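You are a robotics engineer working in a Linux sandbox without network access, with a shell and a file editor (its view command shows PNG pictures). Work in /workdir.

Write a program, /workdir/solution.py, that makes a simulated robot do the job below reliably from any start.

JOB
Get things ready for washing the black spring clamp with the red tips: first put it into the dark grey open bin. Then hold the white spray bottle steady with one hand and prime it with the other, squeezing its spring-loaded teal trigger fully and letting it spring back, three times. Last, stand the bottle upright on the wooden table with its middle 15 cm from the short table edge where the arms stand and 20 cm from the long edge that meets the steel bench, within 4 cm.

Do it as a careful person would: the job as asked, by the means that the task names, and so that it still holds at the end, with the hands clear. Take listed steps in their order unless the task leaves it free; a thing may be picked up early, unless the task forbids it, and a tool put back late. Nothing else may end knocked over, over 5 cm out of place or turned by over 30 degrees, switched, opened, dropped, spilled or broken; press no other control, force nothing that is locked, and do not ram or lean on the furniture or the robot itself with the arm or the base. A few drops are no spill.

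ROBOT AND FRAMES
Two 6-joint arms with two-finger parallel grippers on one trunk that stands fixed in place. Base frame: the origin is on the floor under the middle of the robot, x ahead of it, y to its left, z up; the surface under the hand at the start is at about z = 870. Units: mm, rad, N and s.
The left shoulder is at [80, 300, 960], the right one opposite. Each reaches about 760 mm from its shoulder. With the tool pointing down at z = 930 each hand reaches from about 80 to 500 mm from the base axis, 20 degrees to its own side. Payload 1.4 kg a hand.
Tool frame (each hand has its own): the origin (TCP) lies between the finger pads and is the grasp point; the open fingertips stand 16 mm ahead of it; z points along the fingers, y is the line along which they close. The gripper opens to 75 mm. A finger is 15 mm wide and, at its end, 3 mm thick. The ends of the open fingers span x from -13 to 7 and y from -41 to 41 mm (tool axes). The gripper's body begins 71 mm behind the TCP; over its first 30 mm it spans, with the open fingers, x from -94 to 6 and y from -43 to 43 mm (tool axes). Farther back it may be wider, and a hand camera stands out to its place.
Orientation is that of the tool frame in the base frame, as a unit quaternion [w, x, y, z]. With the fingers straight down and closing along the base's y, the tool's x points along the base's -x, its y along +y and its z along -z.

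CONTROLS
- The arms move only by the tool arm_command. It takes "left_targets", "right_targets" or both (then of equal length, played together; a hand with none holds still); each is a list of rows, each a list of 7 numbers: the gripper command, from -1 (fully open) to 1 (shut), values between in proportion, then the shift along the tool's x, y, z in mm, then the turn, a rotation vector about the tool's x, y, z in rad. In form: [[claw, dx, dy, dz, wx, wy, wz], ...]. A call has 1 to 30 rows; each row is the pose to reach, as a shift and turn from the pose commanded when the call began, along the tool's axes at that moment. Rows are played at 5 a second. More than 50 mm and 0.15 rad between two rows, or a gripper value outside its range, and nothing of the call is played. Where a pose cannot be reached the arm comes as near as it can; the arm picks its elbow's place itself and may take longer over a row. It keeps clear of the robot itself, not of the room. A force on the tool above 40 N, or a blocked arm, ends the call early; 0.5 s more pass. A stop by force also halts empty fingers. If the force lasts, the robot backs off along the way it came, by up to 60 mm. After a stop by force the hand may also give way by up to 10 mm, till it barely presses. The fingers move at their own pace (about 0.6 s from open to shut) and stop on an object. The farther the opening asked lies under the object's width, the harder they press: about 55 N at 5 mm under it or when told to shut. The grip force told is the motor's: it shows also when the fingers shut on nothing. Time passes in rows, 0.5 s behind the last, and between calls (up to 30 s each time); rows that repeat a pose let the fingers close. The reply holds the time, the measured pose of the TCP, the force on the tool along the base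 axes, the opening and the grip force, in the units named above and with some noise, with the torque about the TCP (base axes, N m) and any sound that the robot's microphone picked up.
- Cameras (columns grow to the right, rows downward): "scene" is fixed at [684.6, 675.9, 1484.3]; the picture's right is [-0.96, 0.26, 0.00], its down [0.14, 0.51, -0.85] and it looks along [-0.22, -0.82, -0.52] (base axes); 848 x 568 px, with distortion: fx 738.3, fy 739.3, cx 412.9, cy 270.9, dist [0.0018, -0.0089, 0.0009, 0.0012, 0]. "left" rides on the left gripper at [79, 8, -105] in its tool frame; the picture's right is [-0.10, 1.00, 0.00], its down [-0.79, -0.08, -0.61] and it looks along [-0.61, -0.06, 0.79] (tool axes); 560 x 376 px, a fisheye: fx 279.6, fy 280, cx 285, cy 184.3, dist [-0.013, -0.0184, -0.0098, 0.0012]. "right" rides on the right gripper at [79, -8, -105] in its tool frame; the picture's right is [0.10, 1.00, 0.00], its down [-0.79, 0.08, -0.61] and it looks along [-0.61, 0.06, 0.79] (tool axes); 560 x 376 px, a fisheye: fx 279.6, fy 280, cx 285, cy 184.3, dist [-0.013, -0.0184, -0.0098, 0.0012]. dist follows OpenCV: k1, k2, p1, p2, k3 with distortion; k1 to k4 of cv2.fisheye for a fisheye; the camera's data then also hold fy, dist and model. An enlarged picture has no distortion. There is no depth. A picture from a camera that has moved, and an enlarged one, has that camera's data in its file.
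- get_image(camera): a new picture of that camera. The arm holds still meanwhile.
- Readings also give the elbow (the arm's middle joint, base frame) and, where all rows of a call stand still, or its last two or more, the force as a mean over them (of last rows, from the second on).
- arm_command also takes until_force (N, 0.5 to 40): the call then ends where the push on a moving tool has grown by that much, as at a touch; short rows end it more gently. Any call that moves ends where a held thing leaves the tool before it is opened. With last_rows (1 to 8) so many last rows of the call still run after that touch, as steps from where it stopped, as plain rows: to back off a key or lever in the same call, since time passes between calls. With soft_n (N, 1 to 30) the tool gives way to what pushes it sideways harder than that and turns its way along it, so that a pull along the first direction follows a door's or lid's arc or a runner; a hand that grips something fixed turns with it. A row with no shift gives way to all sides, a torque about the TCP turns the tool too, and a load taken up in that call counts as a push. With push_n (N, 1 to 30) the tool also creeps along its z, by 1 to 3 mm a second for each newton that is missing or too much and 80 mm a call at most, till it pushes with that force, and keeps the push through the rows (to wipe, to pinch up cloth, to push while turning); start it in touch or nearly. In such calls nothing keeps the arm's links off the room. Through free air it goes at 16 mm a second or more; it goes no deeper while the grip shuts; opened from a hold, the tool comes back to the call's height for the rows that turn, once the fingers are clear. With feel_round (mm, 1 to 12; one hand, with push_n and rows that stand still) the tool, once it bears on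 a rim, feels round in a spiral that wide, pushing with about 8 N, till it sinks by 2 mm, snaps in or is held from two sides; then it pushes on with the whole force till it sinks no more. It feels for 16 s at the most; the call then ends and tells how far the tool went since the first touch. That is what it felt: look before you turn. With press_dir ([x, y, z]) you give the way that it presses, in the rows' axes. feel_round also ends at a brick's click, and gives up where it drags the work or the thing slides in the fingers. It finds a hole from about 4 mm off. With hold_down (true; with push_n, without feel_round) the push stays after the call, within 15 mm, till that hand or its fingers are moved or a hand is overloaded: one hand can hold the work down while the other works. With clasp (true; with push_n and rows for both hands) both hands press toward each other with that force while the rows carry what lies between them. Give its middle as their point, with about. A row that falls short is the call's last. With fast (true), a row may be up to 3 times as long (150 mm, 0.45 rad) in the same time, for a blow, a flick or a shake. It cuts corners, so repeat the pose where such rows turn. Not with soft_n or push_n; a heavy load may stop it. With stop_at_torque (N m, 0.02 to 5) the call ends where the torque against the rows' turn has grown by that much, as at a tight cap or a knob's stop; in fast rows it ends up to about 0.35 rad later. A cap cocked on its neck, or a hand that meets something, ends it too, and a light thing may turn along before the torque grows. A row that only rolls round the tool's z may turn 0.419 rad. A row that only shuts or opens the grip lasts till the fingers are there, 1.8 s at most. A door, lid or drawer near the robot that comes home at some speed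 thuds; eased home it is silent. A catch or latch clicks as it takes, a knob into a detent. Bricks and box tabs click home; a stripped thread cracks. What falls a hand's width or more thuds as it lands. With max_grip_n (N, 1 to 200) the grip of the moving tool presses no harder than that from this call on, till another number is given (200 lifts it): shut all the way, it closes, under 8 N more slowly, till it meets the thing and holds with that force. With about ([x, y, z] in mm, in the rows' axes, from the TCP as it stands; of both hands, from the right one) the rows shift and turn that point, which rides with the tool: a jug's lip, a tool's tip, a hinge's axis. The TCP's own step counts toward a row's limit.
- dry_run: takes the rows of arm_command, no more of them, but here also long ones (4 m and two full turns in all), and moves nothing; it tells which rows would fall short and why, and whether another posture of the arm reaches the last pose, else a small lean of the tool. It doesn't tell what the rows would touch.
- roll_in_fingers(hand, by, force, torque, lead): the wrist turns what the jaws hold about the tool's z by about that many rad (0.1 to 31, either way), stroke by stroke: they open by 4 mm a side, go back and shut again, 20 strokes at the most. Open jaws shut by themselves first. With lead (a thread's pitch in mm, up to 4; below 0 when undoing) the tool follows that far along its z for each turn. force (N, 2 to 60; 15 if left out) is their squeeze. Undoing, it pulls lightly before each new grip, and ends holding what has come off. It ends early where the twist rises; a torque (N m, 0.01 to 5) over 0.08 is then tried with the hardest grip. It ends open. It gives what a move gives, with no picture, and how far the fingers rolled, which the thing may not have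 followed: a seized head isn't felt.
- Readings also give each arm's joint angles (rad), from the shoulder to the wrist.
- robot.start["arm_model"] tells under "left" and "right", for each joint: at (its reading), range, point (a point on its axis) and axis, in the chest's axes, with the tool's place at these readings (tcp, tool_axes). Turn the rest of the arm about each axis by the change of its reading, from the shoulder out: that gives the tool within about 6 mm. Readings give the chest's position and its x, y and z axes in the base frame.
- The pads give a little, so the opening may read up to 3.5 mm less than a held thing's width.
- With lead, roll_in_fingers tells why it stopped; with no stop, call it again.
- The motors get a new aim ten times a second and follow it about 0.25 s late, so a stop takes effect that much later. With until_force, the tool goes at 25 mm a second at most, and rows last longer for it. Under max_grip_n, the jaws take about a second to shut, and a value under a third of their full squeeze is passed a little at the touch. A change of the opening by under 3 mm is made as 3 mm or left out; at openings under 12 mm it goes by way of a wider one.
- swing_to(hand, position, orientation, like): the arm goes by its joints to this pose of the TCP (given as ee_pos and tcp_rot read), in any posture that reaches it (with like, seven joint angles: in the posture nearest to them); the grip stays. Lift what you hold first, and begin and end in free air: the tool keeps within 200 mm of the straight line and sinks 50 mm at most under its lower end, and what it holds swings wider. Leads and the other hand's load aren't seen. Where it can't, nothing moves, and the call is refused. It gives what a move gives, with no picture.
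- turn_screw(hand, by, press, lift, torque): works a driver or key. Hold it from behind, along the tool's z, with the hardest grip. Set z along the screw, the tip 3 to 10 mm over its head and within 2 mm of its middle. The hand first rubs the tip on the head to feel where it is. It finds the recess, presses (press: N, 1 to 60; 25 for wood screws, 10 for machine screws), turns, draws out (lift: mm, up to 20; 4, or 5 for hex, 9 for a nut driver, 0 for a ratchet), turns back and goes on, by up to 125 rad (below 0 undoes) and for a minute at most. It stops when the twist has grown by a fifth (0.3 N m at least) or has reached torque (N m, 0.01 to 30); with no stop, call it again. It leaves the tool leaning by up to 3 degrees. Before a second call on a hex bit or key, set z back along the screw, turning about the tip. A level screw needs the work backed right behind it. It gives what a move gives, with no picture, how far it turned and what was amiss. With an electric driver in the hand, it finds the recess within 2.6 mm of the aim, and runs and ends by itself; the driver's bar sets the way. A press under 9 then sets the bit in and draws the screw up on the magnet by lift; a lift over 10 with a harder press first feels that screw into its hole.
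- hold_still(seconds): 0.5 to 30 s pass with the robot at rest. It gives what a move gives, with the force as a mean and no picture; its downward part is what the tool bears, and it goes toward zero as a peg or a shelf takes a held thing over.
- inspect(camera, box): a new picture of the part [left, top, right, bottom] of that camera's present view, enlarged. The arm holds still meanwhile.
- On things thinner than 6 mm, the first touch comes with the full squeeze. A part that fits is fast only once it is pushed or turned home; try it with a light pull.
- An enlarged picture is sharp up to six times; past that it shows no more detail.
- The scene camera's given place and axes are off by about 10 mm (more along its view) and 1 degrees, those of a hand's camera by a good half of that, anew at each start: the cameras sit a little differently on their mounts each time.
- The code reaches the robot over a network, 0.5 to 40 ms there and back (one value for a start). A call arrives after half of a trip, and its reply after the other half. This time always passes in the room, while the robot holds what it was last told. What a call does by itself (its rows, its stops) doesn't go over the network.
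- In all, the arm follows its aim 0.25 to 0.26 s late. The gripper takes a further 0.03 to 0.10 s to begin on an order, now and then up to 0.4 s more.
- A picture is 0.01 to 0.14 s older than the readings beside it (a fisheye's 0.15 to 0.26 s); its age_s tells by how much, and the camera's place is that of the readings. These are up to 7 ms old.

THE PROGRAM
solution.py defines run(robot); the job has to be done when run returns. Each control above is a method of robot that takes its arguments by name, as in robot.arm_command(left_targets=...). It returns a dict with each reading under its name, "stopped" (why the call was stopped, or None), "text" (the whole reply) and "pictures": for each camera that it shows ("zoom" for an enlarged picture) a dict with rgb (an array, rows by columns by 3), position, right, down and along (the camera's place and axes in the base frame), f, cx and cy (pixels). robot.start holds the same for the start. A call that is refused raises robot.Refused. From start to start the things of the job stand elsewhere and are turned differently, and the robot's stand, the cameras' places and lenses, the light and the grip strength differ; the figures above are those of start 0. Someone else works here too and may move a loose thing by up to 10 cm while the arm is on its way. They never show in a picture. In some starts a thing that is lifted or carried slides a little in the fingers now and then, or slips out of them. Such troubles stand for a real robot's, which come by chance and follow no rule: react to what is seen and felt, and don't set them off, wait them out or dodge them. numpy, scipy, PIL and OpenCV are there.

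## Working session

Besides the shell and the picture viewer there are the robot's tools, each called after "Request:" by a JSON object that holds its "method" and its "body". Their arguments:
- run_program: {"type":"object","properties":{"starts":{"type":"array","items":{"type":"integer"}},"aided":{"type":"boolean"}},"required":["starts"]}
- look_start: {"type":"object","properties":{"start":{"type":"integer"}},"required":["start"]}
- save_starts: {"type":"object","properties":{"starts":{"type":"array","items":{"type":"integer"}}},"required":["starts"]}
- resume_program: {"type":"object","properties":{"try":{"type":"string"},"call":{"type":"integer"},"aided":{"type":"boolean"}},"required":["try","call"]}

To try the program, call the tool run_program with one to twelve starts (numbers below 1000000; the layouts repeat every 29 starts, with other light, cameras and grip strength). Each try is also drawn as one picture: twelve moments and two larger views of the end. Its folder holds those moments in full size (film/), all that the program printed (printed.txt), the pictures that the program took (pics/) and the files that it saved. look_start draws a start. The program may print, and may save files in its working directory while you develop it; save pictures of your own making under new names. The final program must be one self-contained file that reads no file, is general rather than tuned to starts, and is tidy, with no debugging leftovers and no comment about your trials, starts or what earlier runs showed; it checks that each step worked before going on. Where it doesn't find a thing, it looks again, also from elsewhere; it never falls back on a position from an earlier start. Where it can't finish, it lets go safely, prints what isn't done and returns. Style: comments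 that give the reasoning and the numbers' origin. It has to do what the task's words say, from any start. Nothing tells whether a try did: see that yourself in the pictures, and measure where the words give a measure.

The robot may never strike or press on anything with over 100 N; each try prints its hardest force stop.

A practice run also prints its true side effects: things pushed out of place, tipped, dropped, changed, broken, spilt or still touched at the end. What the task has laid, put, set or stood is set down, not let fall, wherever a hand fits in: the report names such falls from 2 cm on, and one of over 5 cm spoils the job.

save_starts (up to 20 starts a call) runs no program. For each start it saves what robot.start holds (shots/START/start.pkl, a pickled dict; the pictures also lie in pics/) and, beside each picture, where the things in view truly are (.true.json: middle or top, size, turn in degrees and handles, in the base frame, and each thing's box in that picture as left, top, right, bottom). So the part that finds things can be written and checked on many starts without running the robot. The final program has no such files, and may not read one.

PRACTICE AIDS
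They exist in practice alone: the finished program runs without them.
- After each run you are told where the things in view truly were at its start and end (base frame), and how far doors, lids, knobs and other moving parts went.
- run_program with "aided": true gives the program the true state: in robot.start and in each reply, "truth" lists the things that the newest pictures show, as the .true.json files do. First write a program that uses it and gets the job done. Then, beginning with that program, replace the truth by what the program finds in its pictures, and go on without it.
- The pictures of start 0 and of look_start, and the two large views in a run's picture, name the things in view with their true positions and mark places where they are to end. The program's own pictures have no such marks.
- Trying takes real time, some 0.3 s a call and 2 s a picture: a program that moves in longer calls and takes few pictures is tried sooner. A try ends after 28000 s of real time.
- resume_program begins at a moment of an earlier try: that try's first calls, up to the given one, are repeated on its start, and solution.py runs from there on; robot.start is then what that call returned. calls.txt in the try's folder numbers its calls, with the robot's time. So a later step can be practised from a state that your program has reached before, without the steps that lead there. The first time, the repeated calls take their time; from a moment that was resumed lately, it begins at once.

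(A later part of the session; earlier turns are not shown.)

```bash
cd /workdir; cat dev/src/55_plan.py
```

```text
# ---------------------------------------------------------------- planning
# Costs are in millimetres of clearance. Poses are good to 2 or 3 mm after a close look, so less than
# 7 mm of clearance or of reach counts heavily, and a plan that costs over FEASIBLE is not used. One that
# costs over EASY is not used where a better one can be brought about.
FEASIBLE, EASY = 45.0, 28.0
# Where a hand is to go and how far open. choice holds the search's own values, for planning again;
# drawback is a further cost that does not make a plan unsafe; end is where a drag ends.
Plan = namedtuple("Plan", "cost pose opening choice drawback end", defaults=[None, None, None, 0.0, None])


def tight(room, wanted=20.0):
    return 0.4 * short_of(room, wanted) + 3 * short_of(room, 7) + 10 * short_of(room, 3)


# Where the clamp can be pinched as it lies: place along it, its width there, the opening to come with, and
# a cost that grows with the distance from its weight, which is at the waist.
CLAMP_SITES = (-12, 54, 75, 3), (1, 49, 75, 0), (14, 45, 73, 1), (26, 41, 69, 3)
PINCH_RANGES = (-0.8, 0.8), (-0.14, 0.14), (0.5, 1.7), (-6, 6)  # skew, tilt, dip (rad) and offset aside
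TIP_HEIGHT = 2.5  # of the lower fingertip over the table; the clamp is 16.5 high
HEAD_GRIP_HEIGHT = 254.0  # the middle of the bottle's head
STAND_OFF = 60.0  # the fingers are clear of the bottle from this far back


class Planner:
    """Chooses poses and ways that the arms can reach and that keep clear of everything known."""

    def __init__(self, world, hands):
        self.world, self.hands, self.hand_room = world, hands, HandRoom()
        self.tried = []  # the pinches used so far, as (site, way): if another is needed, it is to be a new one
        self.drags_left = 8

    def obstacles(self, without):
        """Points on all things and hands but the named ones."""
        world = self.world
        clouds = [apply(world[name], world.bodies[name].shape.cloud) for name in world.things() if name not in without]
        clouds += [apply(hand.T @ T, shape.cloud) for hand in self.hands if hand.side not in without for shape, T in hand.parts(0)]
        return np.vstack(clouds + [np.zeros((1, 3))])

    def room(self, T, width, points):
        """Batch: the hand's clearance from the points, and that of its body and camera from the table."""
        return np.minimum(self.hand_room(T, width, points), apply(T, np.vstack(PALM + CAMERA))[..., 2].min(-1) - TABLE_Z)

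    def load_room(self, shape, T, without=()):
        """Batch: clearance of a carried shape from the other things."""
        world, points = self.world, apply(T, shape.cloud[::len(shape.cloud) // 150])
        return np.min([np.full(len(T), FAR)] + [world.bodies[name].shape.distance(world[name], points, FAR).min(-1)
                                                for name in world.things() if name not in without], axis=0)

    def clearance(self, hand, q, points):
        """Batch: the least clearance of a hand, its load and its wrist with the arm at joints q."""
        T, wrist = hand.poses(q), hand.kin.links(q)[2]
        rooms = [self.room(T, hand.width, points), T[:, 2, 3] - TABLE_Z]
        if hand.load:
            shape, held = hand.load
            rooms += [self.load_room(shape, T @ held), apply(T @ held, np.vstack(shape.corners))[..., 2].min(-1) - TABLE_Z]
        # The wrist and the pitch joint's housing, as balls.
        for centre in (wrist[:, :3, 3], apply(wrist, -WRIST_LINK * UP)):
            rooms.append(np.linalg.norm(centre[:, None] - points[::5], axis=2).min(1) - 45)
        return np.min(rooms, axis=0)

    def clear_of_all(self, hand, T, wanted, up=0):
        """T, drawn in till it is within reach, and raised by up or till the hand has the wanted clearance."""
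        inward = (hand.kin.root - T[:3, 3]) * [1, 1, 0]
        q, reach = hand.solve(pose(T[:3, :3], T[:3, 3] + np.outer(np.linspace(0, 0.2, 40), inward)))
        q = hand.raised(q[np.argmax(np.minimum(reach, 5))], np.arange(up, 300, 10))
        return hand.poses(q[np.argmax(np.minimum(self.clearance(hand, q, self.obstacles([hand.side])), wanted))])

    def route(self, hand, q):
        """A joint path to q through free air: straight if there is room, else over as high an arch as it takes."""
        points, best = self.obstacles([hand.side]), (np.inf, None)
        for up, down in ((0, 0), (0, 50), (50, 0), (60, 60), (120, 120), (200, 200), (300, 300)):
            vias = hand.q, hand.raised(hand.q, up), hand.raised(q, down), q
            path = np.vstack([np.linspace(a, b, 25) for a, b in zip(vias, vias[1:])])
            room = self.clearance(hand, path, points)
            # On the way, 25 mm covers the arm's lag and its unknown error. Near the ends it has what it has.
            along = np.r_[0, np.cumsum(np.linalg.norm(np.diff(hand.poses(path)[:, :3, 3], axis=0), axis=1))]
            wanted = np.minimum(25, np.minimum(room[0] + 0.15 * along, room[-1] + 0.15 * (along[-1] - along)) - 3)
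            lack = np.max(wanted - room)
            if np.all(path[:, 1] > hand.kin.low[1]) and lack < best[0] - 1:
                best = lack, path
            if best[0] <= 0:
                break
        if best[0] > 10 or room[-1] < 0:
            raise Failed(f"there is no free way for the {hand.side} hand")
        return best[1]

    @staticmethod
    def pinch_pose(clamp, site, way, skew, tilt, dip, aside):
        """Batch: the hand at one of the clamp's sites, pointing toward one end of it or the other."""
        along, _, opening, _ = CLAMP_SITES[site]
        R = turn(2, skew + way * np.pi / 2) @ turn(0, tilt) @ turn(1, np.pi / 2 + dip)
        place = np.stack([aside, along + 0 * aside, 0 * aside], -1) - R @ [-2, 0, 7]  # that point of the pads meets it
        place[..., 2] = TIP_HEIGHT - (R[..., 2, :] @ box((4, -3), (-opening / 2 - 3, opening / 2 + 3), [14.5]).T).min(-1)
        return clamp @ pose(R, place)

    def pinch_cost(self, hand, points, clamp, site, way, skew, tilt, dip, aside):
        """Batch: the cost of such a pinch among the obstacles' points."""
        _, _, opening, price = CLAMP_SITES[site]
        T = self.pinch_pose(clamp, site, way, skew, tilt, dip, aside)
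        q, reach = hand.solve(T)
        # Skewed jaws turn the clamp as they close. Tilted ones leave one fingertip higher on its side.
        turned = short_of(CLAMP_TAPER, abs(skew))
        total = (price + tight(reach, 15) + 3 * abs(skew) + 15 * turned + 15 * turned ** 2 + 0.3 * abs(aside)
                 + 1.2 * short_of(3, (opening - 13) * abs(tilt)))
        ok = total < 2 * FEASIBLE
        total[~ok] += 100
        if ok.any():
            above = hand.poses(hand.raised(q[ok], 25))
            total[ok] += tight(np.minimum(self.room(T[ok], opening, points), self.room(above, opening, points)))
            total[ok] += 2 * short_of(self.hand_room((inverse(clamp) @ T)[ok], opening, CLAMP_WEDGE.cloud), 7)
        return total

    def pinch_at(self, hand, site, way, earlier=None):
        """The best pinch of the clamp by one site and way."""
        clamp, points = self.world["clamp"], self.obstacles([hand.side, "clamp"])
        choice, least = minimise(partial(self.pinch_cost, hand, points, clamp, site, way), PINCH_RANGES, 1000, earlier)
        return Plan(least, self.pinch_pose(clamp, site, way, *choice), CLAMP_SITES[site][2], (site, way, choice))

    def pinch(self, hand):
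        """How to take the clamp so that it can also be laid low into the bin."""
        def with_release(plan):
            site, way, (skew, *_) = plan.choice
            along, width, *_ = CLAMP_SITES[site]
            turned = turn(2, skew - np.clip(skew, -CLAMP_TAPER, CLAMP_TAPER))
            release = self.release_of(hand, inverse(plan.pose) @ self.world["clamp"] @ pose(turned, (0, along, 0)) @ shift(y=-along), width)
            return plan.cost + short_of(25, plan.cost) + release.cost + release.drawback + 6 * self.tried.count((site, way))

        plans = sorted((self.pinch_at(hand, site, way) for site in range(len(CLAMP_SITES)) for way in (-1, 1)),
                       key=lambda plan: plan.cost)
        return min((plan for plan in plans[:4] if plan.cost < FEASIBLE), key=with_release, default=plans[0])

    def dragged(self, along, askew, length):
        """Batch: the clamp's pose when a point on its axis has been drawn so far over the table, at an angle to
        that axis. It swings in behind the point like a cart, the more slowly the nearer that is to its middle."""
        left = 2 * np.arctan(np.tan(askew / 2) * np.exp(-length * along / (along ** 2 + CLAMP.radius ** 2)))
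        R = turn(2, askew - left)
        return self.world["clamp"] @ pose(R, along[:, None] * ([0, 1, 0] - R[..., 1]) + length[:, None] * turn(2, askew)[..., 1])

    def drag_by(self, hand, along, askew, length, earlier=None):
        """How to press shut fingertips on that point and draw it as far along that way as the hand has room."""
        clamp, points = self.world["clamp"], self.obstacles([hand.side, "clamp"])
        ahead = clamp[:3, :3] @ turn(2, askew)[:, 1]
        # They slip by up to a quarter of the way, so they begin behind the axis. 19 mm up, their corners touch.
        start = apply(clamp, [0, along, 19]) - 5 * ahead
        bearing = np.arctan2(*(start - hand.kin.root)[1::-1])

        def poses(stage, drawn, heading, dip, roll, veering, dipping):
            R = aimed(bearing + heading + stage * drawn * veering, dip + stage * drawn * dipping, roll)
            return pose(R, start + np.multiply.outer(stage * drawn, ahead) - R @ [3, 0, 16])

        def cost(drawn, *angles):
            stages = [poses(stage, drawn, *angles) for stage in (0, 0.25, 0.5, 0.75, 1)]
            # The fingertips hold only when the hand lies on its side. Their narrow edges slide.
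            total = (tight(np.min([hand.solve(T)[1] for T in stages], axis=0), 12) + 15 * (1 - drawn / length)
                     + 300 * np.hypot(*angles[3:]) + 5 * short_of(abs(angles[2]), 1.5) + 150 * short_of(abs(angles[2]), 1.22))
            ok = total < 2 * FEASIBLE
            total[~ok] += 300
            if ok.any():
                total[ok] += tight(np.min([self.room(T[ok], 0, points) for T in stages], axis=0) + 2)
            return total

        # On the way the hand may veer and dip, by so many rad a millimetre.
        ranges = (min(30, 0.8 * length), length), (-0.6, 0.6), (0.3, 1.2), (-1.9, 1.9), (-0.006, 0.006), (-0.002, 0.007)
        choice, least = minimise(cost, ranges, 8000, earlier)
        return Plan(least, poses(0, *choice), 0.0, (along, askew, length, choice), end=poses(1, *choice))

    def drag(self, hand):
        """How to draw a clamp that cannot be pinched as it lies toward a place where it can."""
        points = self.obstacles([hand.side, "clamp"])

        def cost(site, way, along, askew, length, *pinch):
            total = self.pinch_cost(hand, points, self.dragged(along, askew, length), site, way, *pinch) + 0.08 * length
            total += 3 * short_of(along * np.cos(askew), -20)  # a cart that is pushed swings out by chance
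            ok = total < 3 * FEASIBLE
            total[~ok] += 100
            if ok.any():  # to brush a neighbour does no harm, to shove it does
                stages = [self.dragged(along[ok], askew[ok], share * length[ok]) for share in np.linspace(0.2, 1, 5)]
                total[ok] += 2 * np.sum([short_of(self.load_room(CLAMP, T, ["clamp"]), 4) for T in stages], axis=0)
            return total

        plans = []
        for sector in np.linspace((-4, -3), (3, 4), 8) * np.pi / 4:
            ranges = (-45, 42), sector, (25, 150), (-0.5, 0.5), PINCH_RANGES[1], (0.62, 1.2), PINCH_RANGES[3]
            goal, price = min((minimise(partial(cost, *grasp), ranges, 4000) for grasp in ((3, -1), (1, -1), (1, 1))),
                              key=lambda found: found[1])
            if price < 2 * FEASIBLE:
                plans.append(self.drag_by(hand, *goal[:3])._replace(drawback=price))
        return min(plans, key=lambda plan: plan.cost + plan.drawback + 100 * (plan.cost > FEASIBLE), default=Plan(np.inf))

    def pinch_or_drag(self, hand, earlier=None):
        """A pinch, unless it is hard and a drag makes for an easier one. An earlier plan is kept if the clamp
        is still there and the plan still about as good."""
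        if earlier:
            again = self.pinch_at(hand, *earlier.choice) if earlier.end is None else self.drag_by(hand, *earlier.choice)
            if again.cost < min(earlier.cost + 10, FEASIBLE) and gap(again.pose, earlier.pose)[0] < 25:
                return again
        pinch = self.pinch(hand)
        if pinch.cost < EASY or not self.drags_left:
            return pinch
        drag = self.drag(hand)
        return drag if drag.cost < FEASIBLE and (drag.drawback < pinch.cost - 5 or pinch.cost > FEASIBLE) else pinch

    def release_of(self, hand, held, width, earlier=None):
        """How to lay a clamp that is so held into the bin. The arm is too short to point straight down into a
        far bin, so the hand leans over the rim and gets as low as that allows."""
        bin_, points = self.world["bin"], self.obstacles([hand.side, "clamp"])
        corners, middle = apply(held, np.vstack(CLAMP.corners)), apply(held, CLAMP.middle)
        bearing = np.arctan2(*(bin_[:3, 3] - hand.kin.root)[1::-1])
        floor, opening = TABLE_Z + BIN_WALL, min(width + 12, FULL_OPENING)

        def poses(x, y, height, heading, dip, roll):
            R = aimed(bearing + heading, dip, roll)
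            place = apply(bin_, np.stack([x, y, 0 * x], -1)) - R @ middle
            place[..., 2] = floor + height - (R[..., 2, :] @ corners.T).min(-1)
            return pose(R, place)

        def drawback(T, height):
            """The job wants falls under 2 cm and allows none over 5. The lowest point counts, and the middle."""
            fall = apply(T, middle)[..., 2] - floor - CLAMP.middle[2]
            return 0.2 * (fall + height) + 0.2 * short_of(17, fall) + 0.2 * short_of(17, height) + 0.6 * short_of(42, fall)

        def cost(x, y, height, *turns):
            T = poses(x, y, height, *turns)
            q, reach = hand.solve(T)
            stages = [T] + [hand.poses(hand.raised(q, up)) for up in (30, 60)]
            walls = np.full(len(T), FAR)
            for stage in stages:
                inside = apply(inverse(bin_) @ stage, corners)
                gaps = (np.array(BIN_HALF) - BIN_WALL - abs(inside[..., :2])).min(-1)
                walls = np.minimum(walls, (gaps + short_of(BIN_HEIGHT, inside[..., 2])).min(-1))
            total = tight(reach, 10) + tight(walls, 12) + drawback(T, height)
            ok = total < 4 * FEASIBLE
            total[~ok] += 300
            if ok.any():
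                total[ok] += tight(np.min([self.room(stage[ok], opening, points) for stage in stages], axis=0), 12)
            return total

        ranges = (-25, 25), (-25, 25), (2, 60), (-1.2, 1.2), (0.2, 1.7), (-1.0, 1.0)
        choice, least = minimise(cost, ranges, 5000, earlier)
        T = poses(*choice)
        return Plan(least - drawback(T, choice[2]), T, opening, choice, drawback(T, choice[2]))

    def release(self, hand, earlier=None):
        return self.release_of(hand, hand.load[1], hand.width, earlier and earlier.choice)

    def head_grip(self, hand, earlier=None):
        """How to take the bottle. The jaws take its head from the nozzle's side and from
        a little above. So it hangs upright by its own weight, and the trigger below stays free."""
        bottle, points = self.world["bottle"], self.obstacles([hand.side, "bottle"])
        own = apply(bottle, BOTTLE.cloud[BOTTLE.cloud[:, 2] > 100])

        def poses(skew, dip, forward):
            place = np.stack([forward, 0 * forward, HEAD_GRIP_HEIGHT + 0 * forward], -1)
            return bottle @ pose(aimed(np.pi + skew, dip), place) @ shift(5, 0, -5)

        def cost(skew, dip, forward):
            T = poses(skew, dip, forward)
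            return (tight(hand.solve(T)[1], 25) + tight(self.room(T, FULL_OPENING, points), 30)
                    + tight(self.hand_room(T, FULL_OPENING, own), 9)
                    + 20 * abs(skew) + 15 * abs(dip - 0.5) + 0.4 * forward)

        choice, least = minimise(cost, ((-0.5, 0.5), (-0.3, 1.2), (0, 25)), 500, earlier and earlier.choice)
        return Plan(least, poses(*choice), FULL_OPENING, choice)

    @staticmethod
    def squeeze_pose(dip):
        """Batch: the priming hand in the bottle's frame. It comes from the side and slightly from below, under
        the other hand, with its jaws round the back of the collar and the trigger's lower end."""
        return pose(aimed(np.pi / 2, dip), [(TRIGGER_FRONT - COLLAR_RADIUS) / 2, -6, 198])

    def squeeze(self, hand, earlier=None):
        """How to get at the trigger while the other hand holds the head."""
        bottle = self.world["bottle"]
        points = np.vstack([self.obstacles([hand.side, "bottle"]), apply(bottle, BOTTLE.cloud[BOTTLE.cloud[:, 2] > 226])])

        def cost(dip):
            T = bottle @ self.squeeze_pose(dip)
            return tight(hand.solve(T)[1]) + tight(self.room(T, FULL_OPENING, points), 12) + 5 * abs(dip + 0.2)

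        choice, least = minimise(cost, [(-0.45, 0)], 30, earlier and earlier.choice)
        return Plan(least, bottle @ self.squeeze_pose(*choice), FULL_OPENING, choice)

    def spot_cost(self, holder, spots, corner):
        """Batch: cost of carrying the held bottle straight to places on the table."""
        bottle = self.world["bottle"]
        way = np.min([self.load_room(BOTTLE, pose(spots[:, :3, :3], bottle[:3, 3] + share * (spots[:, :3, 3] - bottle[:3, 3])), ["bottle"])
                      for share in (0.25, 0.5, 0.75)], axis=0)
        foot = apply(inverse(corner) @ spots, BOTTLE.corners[0][:24])[..., :2].min((1, 2))
        return (tight(holder.solve(spots @ inverse(bottle) @ holder.T)[1], 25) + tight(self.load_room(BOTTLE, spots, ["bottle"]), 35)
                + tight(way, 25) + tight(foot - 15, 25))

    def priming_spot(self, holder, squeezer, corner, goal):
        """Where to stand the held bottle so that both hands reach it: the cost and its pose."""
        bottle, points = self.world["bottle"], self.obstacles(["left", "right", "bottle"])

        def poses(x, y, yaw):
            return corner @ pose(turn(2, yaw), np.stack([x, y, 0 * x], -1))

        def cost(x, y, yaw):
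            spots = poses(x, y, yaw)
            to_goal, from_here = (np.linalg.norm(spots[:, :3, 3] - place, axis=1) for place in (goal, bottle[:3, 3]))
            # Well off its last place, since standing it there is a later step, but no farther than need be.
            total = self.spot_cost(holder, spots, corner) + short_of(to_goal, 75) + 0.01 * (to_goal + from_here) + 2 * abs(yaw - np.pi)
            for back in (0, -STAND_OFF):
                T = spots @ self.squeeze_pose(-0.25) @ shift(z=back)
                total += tight(squeezer.solve(T)[1], 35) / 2 + tight(self.room(T, FULL_OPENING, points), 30) / 2
            return total

        choice, least = minimise(cost, ((50, 300), (50, 420), (np.pi - 0.6, np.pi + 1.2)), 600)
        return least, poses(*choice)

    def last_spot(self, holder, corner, goal):
        """The held bottle's pose at the goal, turned as suits the arm: the cost and that pose."""
        def cost(yaw):
            return self.spot_cost(holder, pose(turn(2, yaw), goal), corner) + 5 * abs(yaw - np.pi)

        choice, least = minimise(cost, [(np.pi - 1.2, np.pi + 1.2)], 50)
        return least, pose(turn(2, *choice), goal)

    def viewpoint(self, hand, place):
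        """A pose in free air from which the hand's camera looks down on a place as steeply as it can."""
        points, bearing = self.obstacles([hand.side]), np.arctan2(*(place - hand.kin.root)[1::-1])

        def poses(x, y, z, heading, dip, roll):
            return pose(aimed(bearing + heading, dip, roll), place + np.stack([x, y, z], -1) @ turn(2, bearing).T)

        def cost(*values):
            T = poses(*values)
            camera = T @ hand.mount
            x, y, z = apply(inverse(camera), place).T
            eye = camera[:, :3, 3] - place
            # The fingers hide the lower half of the picture, so the place is to show in the upper one.
            outside = short_of(0.55, abs(np.arctan2(x, z))) + short_of(0.1, abs(np.arctan2(y, z) + 0.25))
            return (tight(hand.solve(T)[1]) + 2 * tight(self.room(T, hand.width, points), 40) + 200 * outside
                    + 40 * np.linalg.norm(eye[:, :2], axis=1) / eye[:, 2] + 0.1 * abs(eye[:, 2] - 250) + 4 * abs(values[5]))

        return poses(*minimise(cost, ((-250, 120), (-120, 120), (130, 330), (-0.7, 0.7), (0.3, 1.6), (-1.6, 1.6)), 3000)[0])
```

```bash
cd /workdir; cat dev/src/45_room.py dev/src/50_sight.py dev/x_debug.py dev/lg.sh dev/ed.py
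```

```text
# ---------------------------------------------------------------- keeping clear
FAR = 40.0  # clearances are not told apart beyond this


class Field:
    """Signed distance to a union of convex parts, up to FAR, looked up in a 2 mm grid."""

    def __init__(self, parts):
        corners = np.vstack(parts)
        self.origin = corners.min(0) - FAR - 2
        axes = [np.arange(a, b + FAR + 4, 2.0) for a, b in zip(self.origin, corners.max(0))]
        solid = np.zeros([len(axis) for axis in axes], bool)
        for part in parts:
            ranges = [np.flatnonzero((axis > a - 1) & (axis < b + 1)) for axis, a, b in zip(axes, part.min(0), part.max(0))]
            cells = np.stack(np.meshgrid(*[axis[r] for axis, r in zip(axes, ranges)], indexing="ij"), -1)
            planes = np.unique(ConvexHull(part).equations.round(5), axis=0)
            solid[np.ix_(*ranges)] |= np.max(cells @ planes[:, :3].T + planes[:, 3], -1) < 0.8
        distance = distance_transform_edt(~solid) - distance_transform_edt(solid)
        self.grid = np.minimum(2 * distance, FAR).astype(np.float32)

    def __call__(self, x, y, z):
        cells = [np.clip((v - o) * 0.5 + 0.5, 0, n - 1).astype(np.intp)
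                 for v, o, n in zip((x, y, z), self.origin.tolist(), self.grid.shape)]
        return self.grid[tuple(cells)]


class HandRoom:
    """Distance from a hand to points."""

    def __init__(self):
        self.finger, self.body = Field(finger_parts(0, (0, 3, 6, 9))[3:]), Field(PALM + CAMERA)

    def __call__(self, T, width, points):
        """Batch in T (n, 4, 4): the least distance from the hand at that opening to the points."""
        out = np.full(len(T), FAR)
        for i in range(0, len(T), 200):
            part = T[i:i + 200]
            # Nothing of the hand is farther than 150 mm from this point of it.
            middles = apply(part, np.array([0.0, 0.0, -90.0]))
            near = np.all((points > middles.min(0) - 150 - FAR) & (points < middles.max(0) + 150 + FAR), axis=1)
            if near.any():
                back = inverse(part).astype(np.float32)
                x, y, z = np.moveaxis(back[:, :3, :3] @ points[near].T.astype(np.float32) + back[:, :3, 3:], 1, 0)
                out[i:i + 200] = np.minimum(self.finger(x, abs(y) - float(width) / 2, z), self.body(x, y, z)).min(1)
        return out


def minimise(cost, ranges, tries=1500, earlier=None):
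    """Random search that closes in on its best finds. cost takes one array per (low, high) range. It stays near
    an earlier answer unless another is clearly better. Gives the best values and their cost."""
    random = np.random.default_rng(0)
    low, high = np.array(ranges, float).T

    def total(x):
        return cost(*x.T) + (0 if earlier is None else 15 * np.linalg.norm((x - earlier) / (high - low), axis=1))

    x = random.uniform(low, high, (tries, len(low)))
    if earlier is not None:
        x[0] = earlier
    c = total(x)
    for shrink in np.linspace(1, 0, 4 + len(low)):
        best = np.argsort(c)[:int(8 + 32 * shrink)]
        # Steps along the difference of two good finds follow a narrow valley, as random ones do not.
        a, b, d = x[random.choice(best, (3, 200))]
        noise = random.normal(0, 0.005 + 0.1 * shrink ** 2, a.shape) * (high - low)
        new = np.clip(a + random.uniform(0, 1, (200, 1)) * (b - d) + random.uniform(0, 1, (200, 1)) * noise, low, high)
        x, c = np.vstack([x[best], new]), np.r_[c[best], total(new)]
    return x[c.argmin()], cost(*x[[c.argmin()]].T)[0]


def short_of(value, wanted):
    return np.maximum(wanted - value, 0)


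# ---------------------------------------------------------------- looking

class Sight:
    """Keeps the world and the hands' errors up to date from pictures."""

    def __init__(self, robot, hands):
        self.robot, self.hands, self.world, self.wood = robot, hands, World(), {}
        self.world.put("scene", Body(camera_pose(robot.start["pictures"]["scene"])), spread(10, 1))

    def snap(self, camera, carrier, mount):
        view = View(self.robot.get_image(camera=camera)["pictures"][camera], carrier, mount, self.wood.get(camera))
        self.wood[camera] = view.wood
        return view

    def take(self, hand=None):
        """A new view from a hand or else from the scene camera."""
        world, name = self.world, hand.side if hand else "scene"
        if hand and name in world:
            # The readings' error changes with the posture, by some 3 mm and a degree over a short way.
            distance, angle = gap(world[name], hand.T)
            way = min(distance + 200 * angle, 400)
            world.bodies[name].T = hand.T
            world.loosen(name, spread(2 + 0.015 * way, 0.5 + 0.004 * way))
        elif hand:
            world.put(name, Body(hand.T), spread(8, 3))
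        world.screens = []
        for other in self.hands:
            if other is hand:
                world.screens += [(shape, world.bodies[name], T) for shape, T in hand.parts(2, with_camera=False)]
            else:
                world.screens += [(shape, Body(other.T), T) for shape, T in other.parts(6 if hand else 12)]
                world.screens += [(shape, Body(T), np.eye(4)) for shape, T in zip(LINKS, other.kin.links(other.q))]
        return self.snap(name, world.bodies[name], hand.mount if hand else np.eye(4))

    def find(self, view, name):
        """Look for a thing: within 13 cm of its last place if it had one, as others move things by up to 10.
        If it does not show, it is still reckoned with where it was."""
        world, (shape, key, period) = self.world, THINGS[name]
        before, last = world.snapshot(), [world[name]] if name in world else []
        world.forget(name)
        areas = [np.repeat(T[:2, 3], 2) + [-180, 180, -180, 180] for T in last] + [WORK_AREA]
        for area in areas:
            if world.adopt(view, name, shape, last + world.search(view, shape, key, period, area)):
                return True
        world.restore(before)
        return False

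    def look(self, hand=None, target=None):
        """Take a picture and fit the camera and the things to it. Gives the view and the things that it shows
        where they are now held to be."""
        world, view = self.world, self.take(hand)
        for name in world.things():
            # Anything may have been nudged. The target is to go by this picture more than by earlier ones.
            mm, degrees = (5, 4) if name == target else (0.5, 0.3)
            world.loosen(name, spread((mm, mm, 0), (0, 0, degrees)))
        before, trusted = world.snapshot(), world.things()
        while True:
            if hand:
                world.align(view, trusted, hand.side)
            world.fit(view, trusted, (12, 9, 6, 4, 3, 3))
            shown = {name: world.support(view, name) for name in trusted}
            shown = {name: share for name, (share, count) in shown.items() if count >= 25}
            worst = min(shown, key=shown.get, default=None)
            if worst is None or shown[worst] > (0.6 if worst == target else 0.4):
                break
            # It has been moved, and must not pull the camera along.
            trusted.remove(worst)
            world.restore(before)
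        # A hand on its way to a target sees too little of the other things to find them. It leaves them to the
        # scene camera.
        held = [other.load[0] for other in self.hands if other.load]
        missing = [name for name, (shape, _, _) in THINGS.items() if name not in shown and shape not in held
                   and (name == target or name not in trusted and not (hand and target))]
        astray = set(world.things()) - set(trusted) - set(missing)
        shown = set(shown) | {name for name in missing if self.find(view, name)}
        if hand and shown:
            hand.seen_at(view.carrier.T)
        if astray:
            self.look()
        return view, shown

    def look_at_load(self, hand):
        """Fit the pose of what a hand carries, which may have slid in the fingers. Gives the share of its
        outline that was found."""
        shape, held = hand.load
        world, fingers = World(), Body(hand.T)
        world.put("hand", fingers, spread(0.1, 0.05))
        world.put("load", Body(hand.T @ held, shape), spread(4, 5))
        world.screens = [(hand_shape(round(hand.width), 1, False), fingers, np.eye(4))]
        view = self.snap(hand.side, fingers, hand.mount)
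        world.fit(view, ["load"], (20, 16, 12, 9, 6, 4, 3, 3))
        share, count = world.support(view, "load")
        if share > 0.5:
            hand.load = shape, inverse(fingers.T) @ world["load"]
        return share

# ---- dev-only logging
import pickle,traceback,time as _time
from PIL import Image as _Im
_log=open('log.txt','w');_n=[0];_last=[None]
def L(*a): _log.write(' '.join(map(str,a))+'\n');_log.flush()
def _f(T): return '[%.0f %.0f %.0f|%s]'%(*T[:3,3],' '.join('%.0f'%v for v in np.degrees(Rotation.from_matrix(T[:3,:3]).as_euler('ZYX'))))
def _d(A,B): return '%s %s'%((B[:3,3]-A[:3,3]).round(1),np.degrees(rotvec(B[:3,:3]@A[:3,:3].T)).round(1))
def _overlay(W,view,tag):
    sc=1.5 if view.rgb.shape[1]<700 else 1
    im=cv2.resize(view.picture['rgb'],None,fx=sc,fy=sc,interpolation=cv2.INTER_CUBIC).copy()
    for n in W.things():
        X,N,C=W.contour(view,n)
        if not len(X): continue
        o,h,px=view.edges(X,N,C,4);uv=view.project(X)[0]
        for p,g in zip(uv,(h>0)&(abs(o)<np.maximum(1.5*px,2))): cv2.circle(im,tuple(((p+.5)*sc*8-4).astype(int)),7,(0,255,0) if g else (255,0,255),-1,cv2.LINE_AA,3)
    if sc>1: im=im[::-1,::-1].copy()
    _n[0]+=1;cv2.putText(im,'%d %s'%(_n[0],tag),(5,22),0,.8,(255,255,0),2);_Im.fromarray(im).save('ov%02d.jpg'%_n[0],quality=85);return _n[0]
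def _wrap(cls,name,after=None,before=None):
    f=getattr(cls,name)
    def g(self,*a,**k):
        b=before(self,*a,**k) if before else None
        r=f(self,*a,**k)
        if after: after(self,r,b,*a,**k)
        return r
    setattr(cls,name,g)
_fit=World.fit
def _fit2(self,view,*a,**k): _last[0]=(self,view);return _fit(self,view,*a,**k)
World.fit=_fit2
def _look(s,r,b,hand=None,target=None):
    v,sh=r;W=s.world;n=_overlay(W,v,hand.side if hand else 'scene')
    L(' look',n,hand.side if hand else 'scene',target,' '.join('%s%s %.0f/%d'%(k[:2],'' if k in sh else '?',100*x[0],x[1]) for k in W.things() for x in [W.support(v,k)] if x[1]),('err '+_d(hand.read,hand.T)) if hand else '',_f(W[target]) if target in W else '')
    for k in W.things():
        if k not in b or gap(b[k],W[k])[0]>8: L('   NEW',k,_f(W[k]))
_wrap(Sight,'look',_look,lambda s,*a,**k:{n:s.world[n] for n in s.world.things()})
_wrap(Sight,'look_at_load',lambda s,r,b,h:L(' load',_overlay(*_last[0],'load'),r if not isinstance(r,float) else round(r,2),_d(h.T@b,h.T@h.load[1]),'w',h.width,_f(h.T@h.load[1])),lambda s,h:h.load[1])
_wrap(Arm,'follow',lambda s,r,b,path,*a,**k:L('  ',s.side[0],'#%d'%_calls[0],'move %.0f'%gap(b,s.read)[0],_f(s.T),'miss',_d(s.kin.forward(np.array(path[-1])),s.read),'F',np.round(_reply[0][s.side+'_force']),'w',s.width),lambda s,*a,**k:s.read)
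_wrap(Arm,'grip',lambda s,r,b,*a,**k:L('  ',s.side[0],'#%d'%_calls[0],'grip',np.round(a),'w',s.width,'gf',_reply[0][s.side+'_grip_force'],'shift',_d(b,s.read),'R',_reply[0]['right_ee_pos']),lambda s,*a,**k:s.read)
_wrap(Planner,'pinch_or_drag',lambda s,r,b,*a:L(' pinch %.0f'%r[0],_f(r[1]),r[3][:2],np.degrees(r[3][2][:3]).round()) if r.end is None else L(' drag %.0f+%.0f'%(r[0],r.drawback),_f(r[1]),_f(r.end),'along %.0f askew %.0f len %.0f drawn %.0f'%(r[3][0],np.degrees(r[3][1]),r[3][2],r[3][3][0])))
_wrap(Planner,'release',lambda s,r,b,h,*a:L(' release %.0f fall %.0f'%(r[0],apply(r[1]@h.load[1],CLAMP.middle)[2]-TABLE_Z-11.5),_f(r[1]),r[3][:3].round(),np.degrees(r[3][3:]).round()))
_wrap(Planner,'head_grip',lambda s,r,b,*a:L(' head %.0f'%r[0],_f(r[1]),r[3].round(2)))
_wrap(Planner,'squeeze',lambda s,r,b,*a:L(' squeeze %.0f'%r[0],_f(r[1]),r[3].round(2)))
_wrap(Planner,'priming_spot',lambda s,r,b,*a:L(' spot %.0f'%r[0],_f(r[1])))
_wrap(Planner,'last_spot',lambda s,r,b,*a:L(' last %.0f'%r[0],_f(r[1])))
_wrap(Hand,'hop',lambda s,r,b,T,*a:L('   r #%d hop %.0f'%(_calls[0],gap(b,s.T)[0]),_f(s.T),'miss',_d(T,s.T),'w',s.width),lambda s,*a:s.T)
_jl=open('joints.txt','w')
def _jlog(s,r,b,path,*a,**k):
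    P=np.vstack([b,path]);d=P[-1]-P[int(len(P)*.8)];print_=_jl.write
    _jl.write(' '.join('%.3f'%v for v in np.r_[s.side=='left',s.weight,s.T[2,3],np.degrees(np.r_[P[-1]-P[0],d,s.q-P[-1],s.aim-s.q,P[-1]])])+'\n');_jl.flush()
_wrap(Arm,'follow',_jlog,lambda s,*a,**k:s.q)
_tc=table_corner
def table_corner(w,v):
    r=_tc(w,v);L(' corner',_f(r[0]),round(r[1],2));return r
_rb=red_in_bin
def red_in_bin(w,v):
    r=_rb(w,v);L(' red',r);return r
_print=print
def print(*a): L('>>>',*a);_print(*a)
for _m in [m for m in vars(Job) if m[0]!='_' and m not in('travel','look_at','see','clear_of_all','close_in','look_from','check_bottle','check_clamp','park','set_back','reach_for_bottle','leave_bottle','take_bottle') and callable(vars(Job)[m])]:
    _wrap(Job,_m,None,lambda s,*a,_m=_m,**k:L(_m.upper()))
_calls=[0];_reply=[None]
class _Robot:
    def __init__(s,r): s._r=r
    def __getattr__(s,n):
        f=getattr(s._r,n)
        if not callable(f) or n=='Refused': return f
        def g(**k):
            r=f(**k);_calls[0]+=1
            if 'left_force' in r: _reply[0]=r
            if r.get('stopped'): L('   STOPPED',r['stopped'])
            for line in r.get('text','').splitlines():
                if 'sound' in line or 'heard' in line or 'short' in line: L('   TEXT',line[:200],{k:v for k,v in r.items() if 'click' in str(v) and k!='text'})
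            for t in r.get('truth') or []:
                if t['name'] in('spring clamp','spray bottle'): L('     truth',t['name'],[v for k,v in t.items() if k in('centre','yaw','tilt')])
            return r
        return g
_run=run
def run(robot):
    try: _run(_Robot(robot))
    except Exception: L(traceback.format_exc()[-900:]);print('EXC',traceback.format_exc()[-200:])
    L('cpu %.0f'%_time.process_time())
#!/bin/bash
# compact log: truth lines only when they change
awk '/truth/{k=$2 $3; if(last[k]==$0) next; last[k]=$0} /^LEAVE_BOTTLE/{next} {print}' runs/$1/log.txt | sed 's/ R \[[^]]*\]//; s/  */ /g' | cut -c1-${2:-170}
def sub(f,a,b):
    f='/workdir/dev/src/'+f;s=open(f).read();assert s.count(a)==1,(f,a,s.count(a));open(f,'w').write(s.replace(a,b))
```

```bash
cd /workdir; cat dev/src/00_head.py dev/src/10_kin.py dev/src/20_shapes.py dev/src/25_models.py dev/src/27_hand.py
```

```text
from collections import namedtuple
from functools import cached_property, lru_cache, partial

import cv2
import numpy as np
from scipy.ndimage import distance_transform_edt
from scipy.spatial import ConvexHull
from scipy.spatial.transform import Rotation

UP = np.array([0.0, 0.0, 1.0])
TABLE_Z = 870.0  # the job gives the height of the work surface


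class Failed(Exception):
    """A step has not worked."""


# ---------------------------------------------------------------- poses
# A pose is a 4x4 matrix; functions marked "batch" take any leading dimensions.

def pose(rotation, position):
    """Batch: poses from rotation matrices and positions."""
    rotation, position = np.asarray(rotation, float), np.asarray(position, float)
    out = np.zeros(np.broadcast_shapes(rotation.shape[:-2], position.shape[:-1]) + (4, 4))
    out[..., :3, :3], out[..., :3, 3], out[..., 3, 3] = rotation, position, 1.0
    return out


def turn(axis, angle):
    """Batch: rotation matrices about x, y or z (axis 0, 1, 2)."""
    angle = np.asarray(angle, float)
    i, j = (axis + 1) % 3, (axis + 2) % 3
    out = np.zeros(angle.shape + (3, 3))
    out[..., axis, axis] = 1.0
    out[..., i, i] = out[..., j, j] = np.cos(angle)
    out[..., j, i], out[..., i, j] = np.sin(angle), -np.sin(angle)
    return out


def shift(x=0.0, y=0.0, z=0.0):
    return pose(np.eye(3), [x, y, z])


def on_table(x, y, yaw):
    """Pose of a thing that stands on the table."""
    return pose(turn(2, yaw), [x, y, TABLE_Z])


def inverse(T):
    back = np.swapaxes(T[..., :3, :3], -1, -2)
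    return pose(back, -(back @ T[..., :3, 3:])[..., 0])


def apply(T, points):
    """Batch in T: points (n, 3) given in the frame T, expressed in its parent."""
    points = np.asarray(points, float)
    if points.ndim == 1:
        return T[..., :3, :3] @ points + T[..., :3, 3]
    return points @ np.swapaxes(T[..., :3, :3], -1, -2) + T[..., None, :3, 3]


def rotvec(R):
    return Rotation.from_matrix(R).as_rotvec()


def from_rotvec(v):
    return Rotation.from_rotvec(v).as_matrix()


def yaw_of(T):
    return np.arctan2(T[1, 0], T[0, 0])


def wrap(angle, period=2 * np.pi):
    return (angle + period / 2) % period - period / 2


def gap(A, B):
    """Distance (mm) and angle (rad) between two poses."""
    return (np.linalg.norm(A[:3, 3] - B[:3, 3]), np.linalg.norm(rotvec(A[:3, :3].T @ B[:3, :3])))


def blend(A, B, share):
    """Poses part of the way from A to B, on a straight line."""
    share = np.asarray(share, float)[..., None]
    R = A[:3, :3] @ from_rotvec(share * rotvec(A[:3, :3].T @ B[:3, :3]))
    return pose(R, A[:3, 3] + share * (B[:3, 3] - A[:3, 3]))


def ease(share):
    """From 0 to 1, starting and stopping gently."""
    share = np.clip(share, 0, 1)
    return share ** 2 * (3 - 2 * share)


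def aimed(heading, dip, roll=0.0):
    """Batch: tool orientation whose fingers point along a compass heading, dipped below the
    horizontal. With roll 0 the jaws close horizontally and the camera hangs underneath."""
    return turn(2, heading) @ turn(1, np.pi / 2 + np.asarray(dip, float)) @ turn(2, roll)


# ---------------------------------------------------------------- arm kinematics
# Link lengths: robot.start["arm_model"] turned back to zero readings. The arm is a turntable, three
# parallel pitch joints, and a yaw and a roll joint whose axes meet in the wrist point.
UPPER_ARM = 264.0
FOREARM = np.hypot(60.0, 245.0)
FOREARM_KINK = np.arctan2(60.0, 245.0)  # elbow reading at which the arm is straight
WRIST_LINK = 74.0
WRIST_IN_TOOL = np.array([-44.0, 0.0, -166.3])
SHOULDER_AHEAD = 20.0


class Kinematics:
    """Closed-form kinematics. Joints: turntable, shoulder, elbow, pitch, yaw, roll, each counted
    positive about the base's +z, +y, +y, +y, +x, +z when the arm points straight up."""

    def __init__(self, start, side):
        model = start["arm_model"][side]
        self.root = np.array(model["point"][0]) * [1, 1, 0] + start["chest position"]
        mirror = np.sign(model["axis"][0][2])
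        self.sign = np.array([mirror, 1, 1, 1, mirror, mirror])
        ends = np.array([self.from_readings(r) for r in np.array(model["range"]).T])
        self.low, self.high = ends.min(0), ends.max(0)
        self.low[2] = FOREARM_KINK

    def from_readings(self, readings):
        return (np.asarray(readings)[[0, 1, 3, 4, 5, 6]] - [0, 0, 0, 0, np.pi / 2, 0]) * self.sign

    def links(self, q):
        """Batch: frames of the upper arm, forearm, wrist link and tool."""
        plane = turn(2, q[..., 0])
        shoulder = self.root + SHOULDER_AHEAD * plane[..., 0]
        upper = plane @ turn(1, q[..., 1])
        elbow = shoulder + UPPER_ARM * upper[..., 2]
        fore = upper @ turn(1, q[..., 2] - FOREARM_KINK)
        pitch = elbow + FOREARM * fore[..., 2]
        link = fore @ turn(1, q[..., 3] + FOREARM_KINK)
        wrist = pitch + WRIST_LINK * link[..., 2]
        tool = link @ turn(0, q[..., 4]) @ turn(2, q[..., 5])
        return (pose(upper, shoulder), pose(fore, elbow), pose(link, wrist),
                pose(tool, wrist - tool @ WRIST_IN_TOOL))

    def forward(self, q):
        return self.links(np.asarray(q, float))[3]

    def solve(self, T):
        """Batch: elbow-up joints for tool poses, and the room left (mm) to full stretch or to the
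        nearest joint stop, where one degree counts as 2 mm. Negative room: out of reach."""
        R = T[..., :3, :3]
        w = apply(T, WRIST_IN_TOOL) - self.root
        base = np.arctan2(w[..., 1], w[..., 0])
        M = turn(2, -base) @ R
        pitch = np.arctan2(M[..., 0, 2], M[..., 2, 2])
        pitch = np.where(pitch < -1.0, pitch + 2 * np.pi, pitch)
        yaw = -np.arcsin(np.clip(M[..., 1, 2], -1, 1))
        roll = np.arctan2(M[..., 1, 0], M[..., 1, 1])
        r = np.hypot(w[..., 0], w[..., 1]) - SHOULDER_AHEAD - WRIST_LINK * np.sin(pitch)
        h = w[..., 2] - WRIST_LINK * np.cos(pitch)
        span = np.hypot(r, h)
        bend = np.arccos(np.clip((span ** 2 - UPPER_ARM ** 2 - FOREARM ** 2) / (2 * UPPER_ARM * FOREARM), -1, 1))
        lift = np.arctan2(r, h) - np.arctan2(FOREARM * np.sin(bend), UPPER_ARM + FOREARM * np.cos(bend))
        elbow = bend + FOREARM_KINK
        q = np.stack([base, lift, elbow, pitch - lift - elbow, yaw, roll], -1)
        stops = np.minimum(q - self.low, self.high - q)
        stops[..., 2] = self.high[2] - elbow
        return q, np.minimum(UPPER_ARM + FOREARM - span, 2 * np.degrees(stops.min(-1)))


# ---------------------------------------------------------------- shapes

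class Shape:
    """A union of convex parts, each given as (colour, corner points)."""

    def __init__(self, parts):
        self.colours = np.array([colour for colour, _ in parts])
        self.corners = [np.asarray(points, float) for _, points in parts]
        planes, edges, owners = [], [], []
        for index, points in enumerate(self.corners):
            hull = ConvexHull(points)
            faces = hull.equations
            planes.append(np.unique(faces.round(5), axis=0))
            for i, (triangle, neighbours) in enumerate(zip(hull.simplices, hull.neighbors)):
                for k, j in enumerate(neighbours):
                    if i < j and faces[i, :3] @ faces[j, :3] < 0.99999:
                        edges.append(np.r_[points[np.delete(triangle, k)].ravel(), faces[i], faces[j]])
                        owners.append(index)
        self.first = np.cumsum([0] + [len(p) for p in planes[:-1]])
        self.planes, self.edges, self.owners = np.vstack(planes), np.array(edges), np.array(owners)
        points = np.vstack(self.corners)
        self.middle = (points.min(0) + points.max(0)) / 2
        self.radius = np.linalg.norm(points - self.middle, axis=1).max()

    def outline(self, T, eye, spacing):
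        """Points on each part's silhouette as seen from eye, their outward normals and colours."""
        e = apply(inverse(T), eye)
        rim = (self.edges[:, 6:10] @ np.r_[e, 1] > 0) != (self.edges[:, 10:] @ np.r_[e, 1] > 0)
        edges = self.edges[rim]
        a, b = edges[:, :3], edges[:, 3:6]
        normals = np.cross(b - a, (a - e) / np.linalg.norm(a - e, axis=1, keepdims=True))
        lengths = np.linalg.norm(normals, axis=1) + 1e-9
        normals *= (np.sign(np.sum(normals * (edges[:, 6:9] + edges[:, 10:13]), 1)) / lengths)[:, None]
        ends = np.cumsum(lengths)
        at = np.arange(spacing / 2, lengths.sum(), spacing)
        i = np.searchsorted(ends, at)
        points = b[i] - (b - a)[i] * ((ends[i] - at) / lengths[i])[:, None]
        return apply(T, points), normals[i] @ T[:3, :3].T, self.colours[self.owners[rim][i]]

    def cast(self, T, eye, points):
        """First hit of the rays from eye through points: range (1 at the point, inf for a miss), colour."""
        back = inverse(T)
        e = apply(back, eye)
        slope = (apply(back, points) - e) @ self.planes[:, :3].T
        slope[slope == 0] = 1e-12
        t = -(self.planes @ np.r_[e, 1]) / slope
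        enter = np.maximum.reduceat(np.where(slope < 0, t, -np.inf), self.first, axis=1)
        leave = np.minimum.reduceat(np.where(slope > 0, t, np.inf), self.first, axis=1)
        hits = np.where((enter < leave) & (enter > 0), enter, np.inf)
        return hits.min(1), self.colours[hits.argmin(1)]

    @cached_property
    def cloud(self):
        """Points on the surface, one to a cell of 6 mm. Corners go first, then edges, then faces."""
        points = self.corners + [np.linspace(e[:3], e[3:6], int(np.linalg.norm(e[3:6] - e[:3]) / 3) + 2) for e in self.edges]
        for corners in self.corners:
            for triangle in corners[ConvexHull(corners).simplices]:
                n = int(np.ptp(triangle, axis=0).max() / 4) + 1
                shares = np.array([(i, j, n - i - j) for i in range(n + 1) for j in range(n + 1 - i)]) / n
                points.append(shares @ triangle)
        points = np.vstack(points)
        return points[np.unique(np.floor(points / 6), axis=0, return_index=True)[1]]

    def distance(self, T, points, cap):
        """Lower bound of the signed distance from points (..., 3) to the shape, at most cap."""
        out = np.full(points.shape[:-1], float(cap))
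        near = np.sum((points - apply(T, self.middle)) ** 2, -1) < (self.radius + cap) ** 2
        if near.any():
            heights = apply(inverse(T), points[near]) @ self.planes[:, :3].T + self.planes[:, 3]
            out[near] = np.minimum(np.maximum.reduceat(heights, self.first, axis=1).min(1), cap)
        return out


def box(xs, ys, zs):
    return np.array([(x, y, z) for x in xs for y in ys for z in zs], float)


def plate(outline_xy, zs):
    return np.array([(x, y, z) for x, y in outline_xy for z in zs], float)


def slab(outline_xz, half_width):
    return np.array([(x, y, z) for x, z in outline_xz for y in (-half_width, half_width)], float)


def loft(rings, sides=16):
    """Rounded sections (z, half length, half width, superellipse exponent)."""
    angle = (np.arange(sides) + 0.5) * 2 * np.pi / sides
    c, s = np.cos(angle), np.sin(angle)
    return np.vstack([np.c_[a * np.sign(c) * abs(c) ** (2 / n), b * np.sign(s) * abs(s) ** (2 / n),
                            np.full(sides, z)] for z, a, b, n in rings])


def cylinder(radius, z0, z1):
    return loft([(z0, radius, radius, 2), (z1, radius, radius, 2)])


def open_box(colour, a, b, height, wall):
    walls = [box((s * a, s * (a - wall)), (-b, b), (0, height)) for s in (-1, 1)]
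    walls += [box((-a, a), (s * b, s * (b - wall)), (0, height)) for s in (-1, 1)]
    return Shape([(colour, points) for points in walls + [box((-a, a), (-b, b), (0, wall))]])


# The things' measures (mm) are taken from enlarged pictures. Each has its origin on the table.
BIN_HALF, BIN_HEIGHT, BIN_WALL = (74.6, 69.7), 79.0, 3.0
BIN = open_box("dark", *BIN_HALF, BIN_HEIGHT, BIN_WALL)
TUB = open_box("red", 34.7, 44.6, 49.0, 2.5)
BLOCK = Shape([("dark", slab([(-45, 0), (44.6, 0), (38.6, 35), (11, 59), (-20, 54.5)], 24.2))])

# The clamp's y runs from the handles through the pivot (origin) to the red tips.
CLAMP = Shape([(colour, plate([(s * x, y) for x, y in outline], zs)) for s in (-1, 1) for colour, outline, zs in (
    ("dark", ((34, -58.8), (25, -61.5), (0, -4), (0, 1), (12, 1)), (0.3, 16.5)),
    ("dark", ((12, 1), (0, 1), (2, 4), (11.3, 28), (20, 26.2)), (0.3, 16.5)),
    ("dark", ((20, 26.2), (11.3, 28), (6, 44), (5, 54), (12.4, 51)), (0.3, 16.5)),
    ("red", ((0.7, 44), (6.8, 44), (7.7, 60.4), (0.7, 60.4)), (0.3, 17)))])
# The fingers find no way in between its handles, so they treat it as one solid wedge whose long
# sides taper by this angle.
CLAMP_WEDGE, CLAMP_TAPER = Shape([("dark", np.vstack(CLAMP.corners))]), 0.16

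# The bottle's z is the neck's axis and its x points the way it sprays.
COLLAR_RADIUS, TRIGGER_FRONT, HEAD_HALF_WIDTH = 16.3, 47.0, 11.2
BOTTLE = Shape([
    ("white", loft([(0, 47.3, 26, 2.6), (7, 52.6, 29.7, 2.6), (90, 52.6, 29.7, 2.6), (110, 50.9, 27.7, 2.6),
                    (125, 43.5, 26.4, 2.3), (180, 15.1, 15.1, 2)], 24)),
    ("white", cylinder(13.9, 178, 209)),
    ("teal", cylinder(COLLAR_RADIUS, 208.5, 227)),
    ("teal", cylinder(12, 226, 240)),
    ("white", slab([(-30, 237), (12, 240), (44.3, 250), (44.3, 267), (40, 270.7), (-22.5, 267), (-31, 260)], HEAD_HALF_WIDTH)),
    ("white", slab([(-39.2, 230), (-34, 227), (-17, 237), (-22, 262), (-31.5, 259)], HEAD_HALF_WIDTH)),
    ("teal", box((44.5, 57.7), (-7.4, 7.4), (253, 268))),
    ("teal", slab([(32, 246), (39, 248), (TRIGGER_FRONT, 221), (39.6, 223)], 6.3)),
    ("teal", slab([(TRIGGER_FRONT, 221), (39.6, 223), (38.9, 201.7), (43.4, 201.7)], 6.3))])


# ---------------------------------------------------------------- the robot's own shape
# Tool frame; from the job's figures and from pictures of the hand.
FULL_OPENING = 75.0
# Sections of one finger: z, the edge on the camera's side (x), the slanting edge (x), and the inner
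# and outer face (y beyond half the opening).
FINGER = np.array([(16, 4.2, 2, 0, 3.2), (13, 4.4, -3.2, 0, 4.2), (4, 5, -13.2, 0, 5.4), (-6, 5.7, -22.8, 0.6, 6.2),
                   (-20, 6.6, -35, 1.5, 9.2), (-32, 7.4, -46.5, 2.4, 13.6), (-44, 8.2, -62, 3.2, 17.4),
                   (-54, 8.9, -84, 3.9, 20.8), (-62, 9, -94, 4.5, 23.3), (-72, 9, -94, 4.5, 24.5)])


def finger_parts(width, cuts, blade=None):
    """Both fingers, cut at the given sections into convex parts. blade: thickness of the slanting edge."""
    def section(row, side):
        z, near, far, inner, outer = row
        back = outer if blade is None else inner + blade
        return [(x, side * (width / 2 + y), z) for x, y in ((near, inner), (near, outer), (far, inner), (far, back))]

    return [np.vstack([section(row, side) for row in FINGER[a:b + 1]])
            for side in (-1, 1) for a, b in zip(cuts, cuts[1:])]


PALM = [box((-94, 8), (-43, 43), (-96, -66)), box((-94, -70), (-16, 16), (-122, -96)),
        cylinder(30, -195, -94) + [-44, 0, 0]]
# The camera is a cube of about 22 mm that stands on edge at the end of a stalk.
CAMERA = [box((-20, 80), (-9, 9), (-123, -108)),
          box(*[(-12, 12), (-17, 17), (-12, 12)]) @ turn(1, -0.66).T + [86, 0, -115]]


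@lru_cache(64)
def hand_shape(width, margin, with_camera=True):
    """The hand as convex parts, grown by a margin (mm)."""
    parts = finger_parts(width, (0, 3, 6, 9)) + PALM + (CAMERA if with_camera else [])
    grow = box(*[(-margin, margin)] * 3)
    return Shape([("robot", (points[:, None] + grow).reshape(-1, 3)) for points in parts])


# Upper arm, forearm and wrist link in the frames of Kinematics.links, with about 10 mm to spare.
LINKS = (Shape([("robot", box((-50, 50), (-50, 50), (-70, UPPER_ARM + 50)))]),
         Shape([("robot", box((-95, 50), (-55, 55), (-45, 110))), ("robot", box((-70, 42), (-45, 45), (110, FOREARM + 40)))]),
         Shape([("robot", box((-104, 42), (-45, 45), (-85, 45)))]))
```

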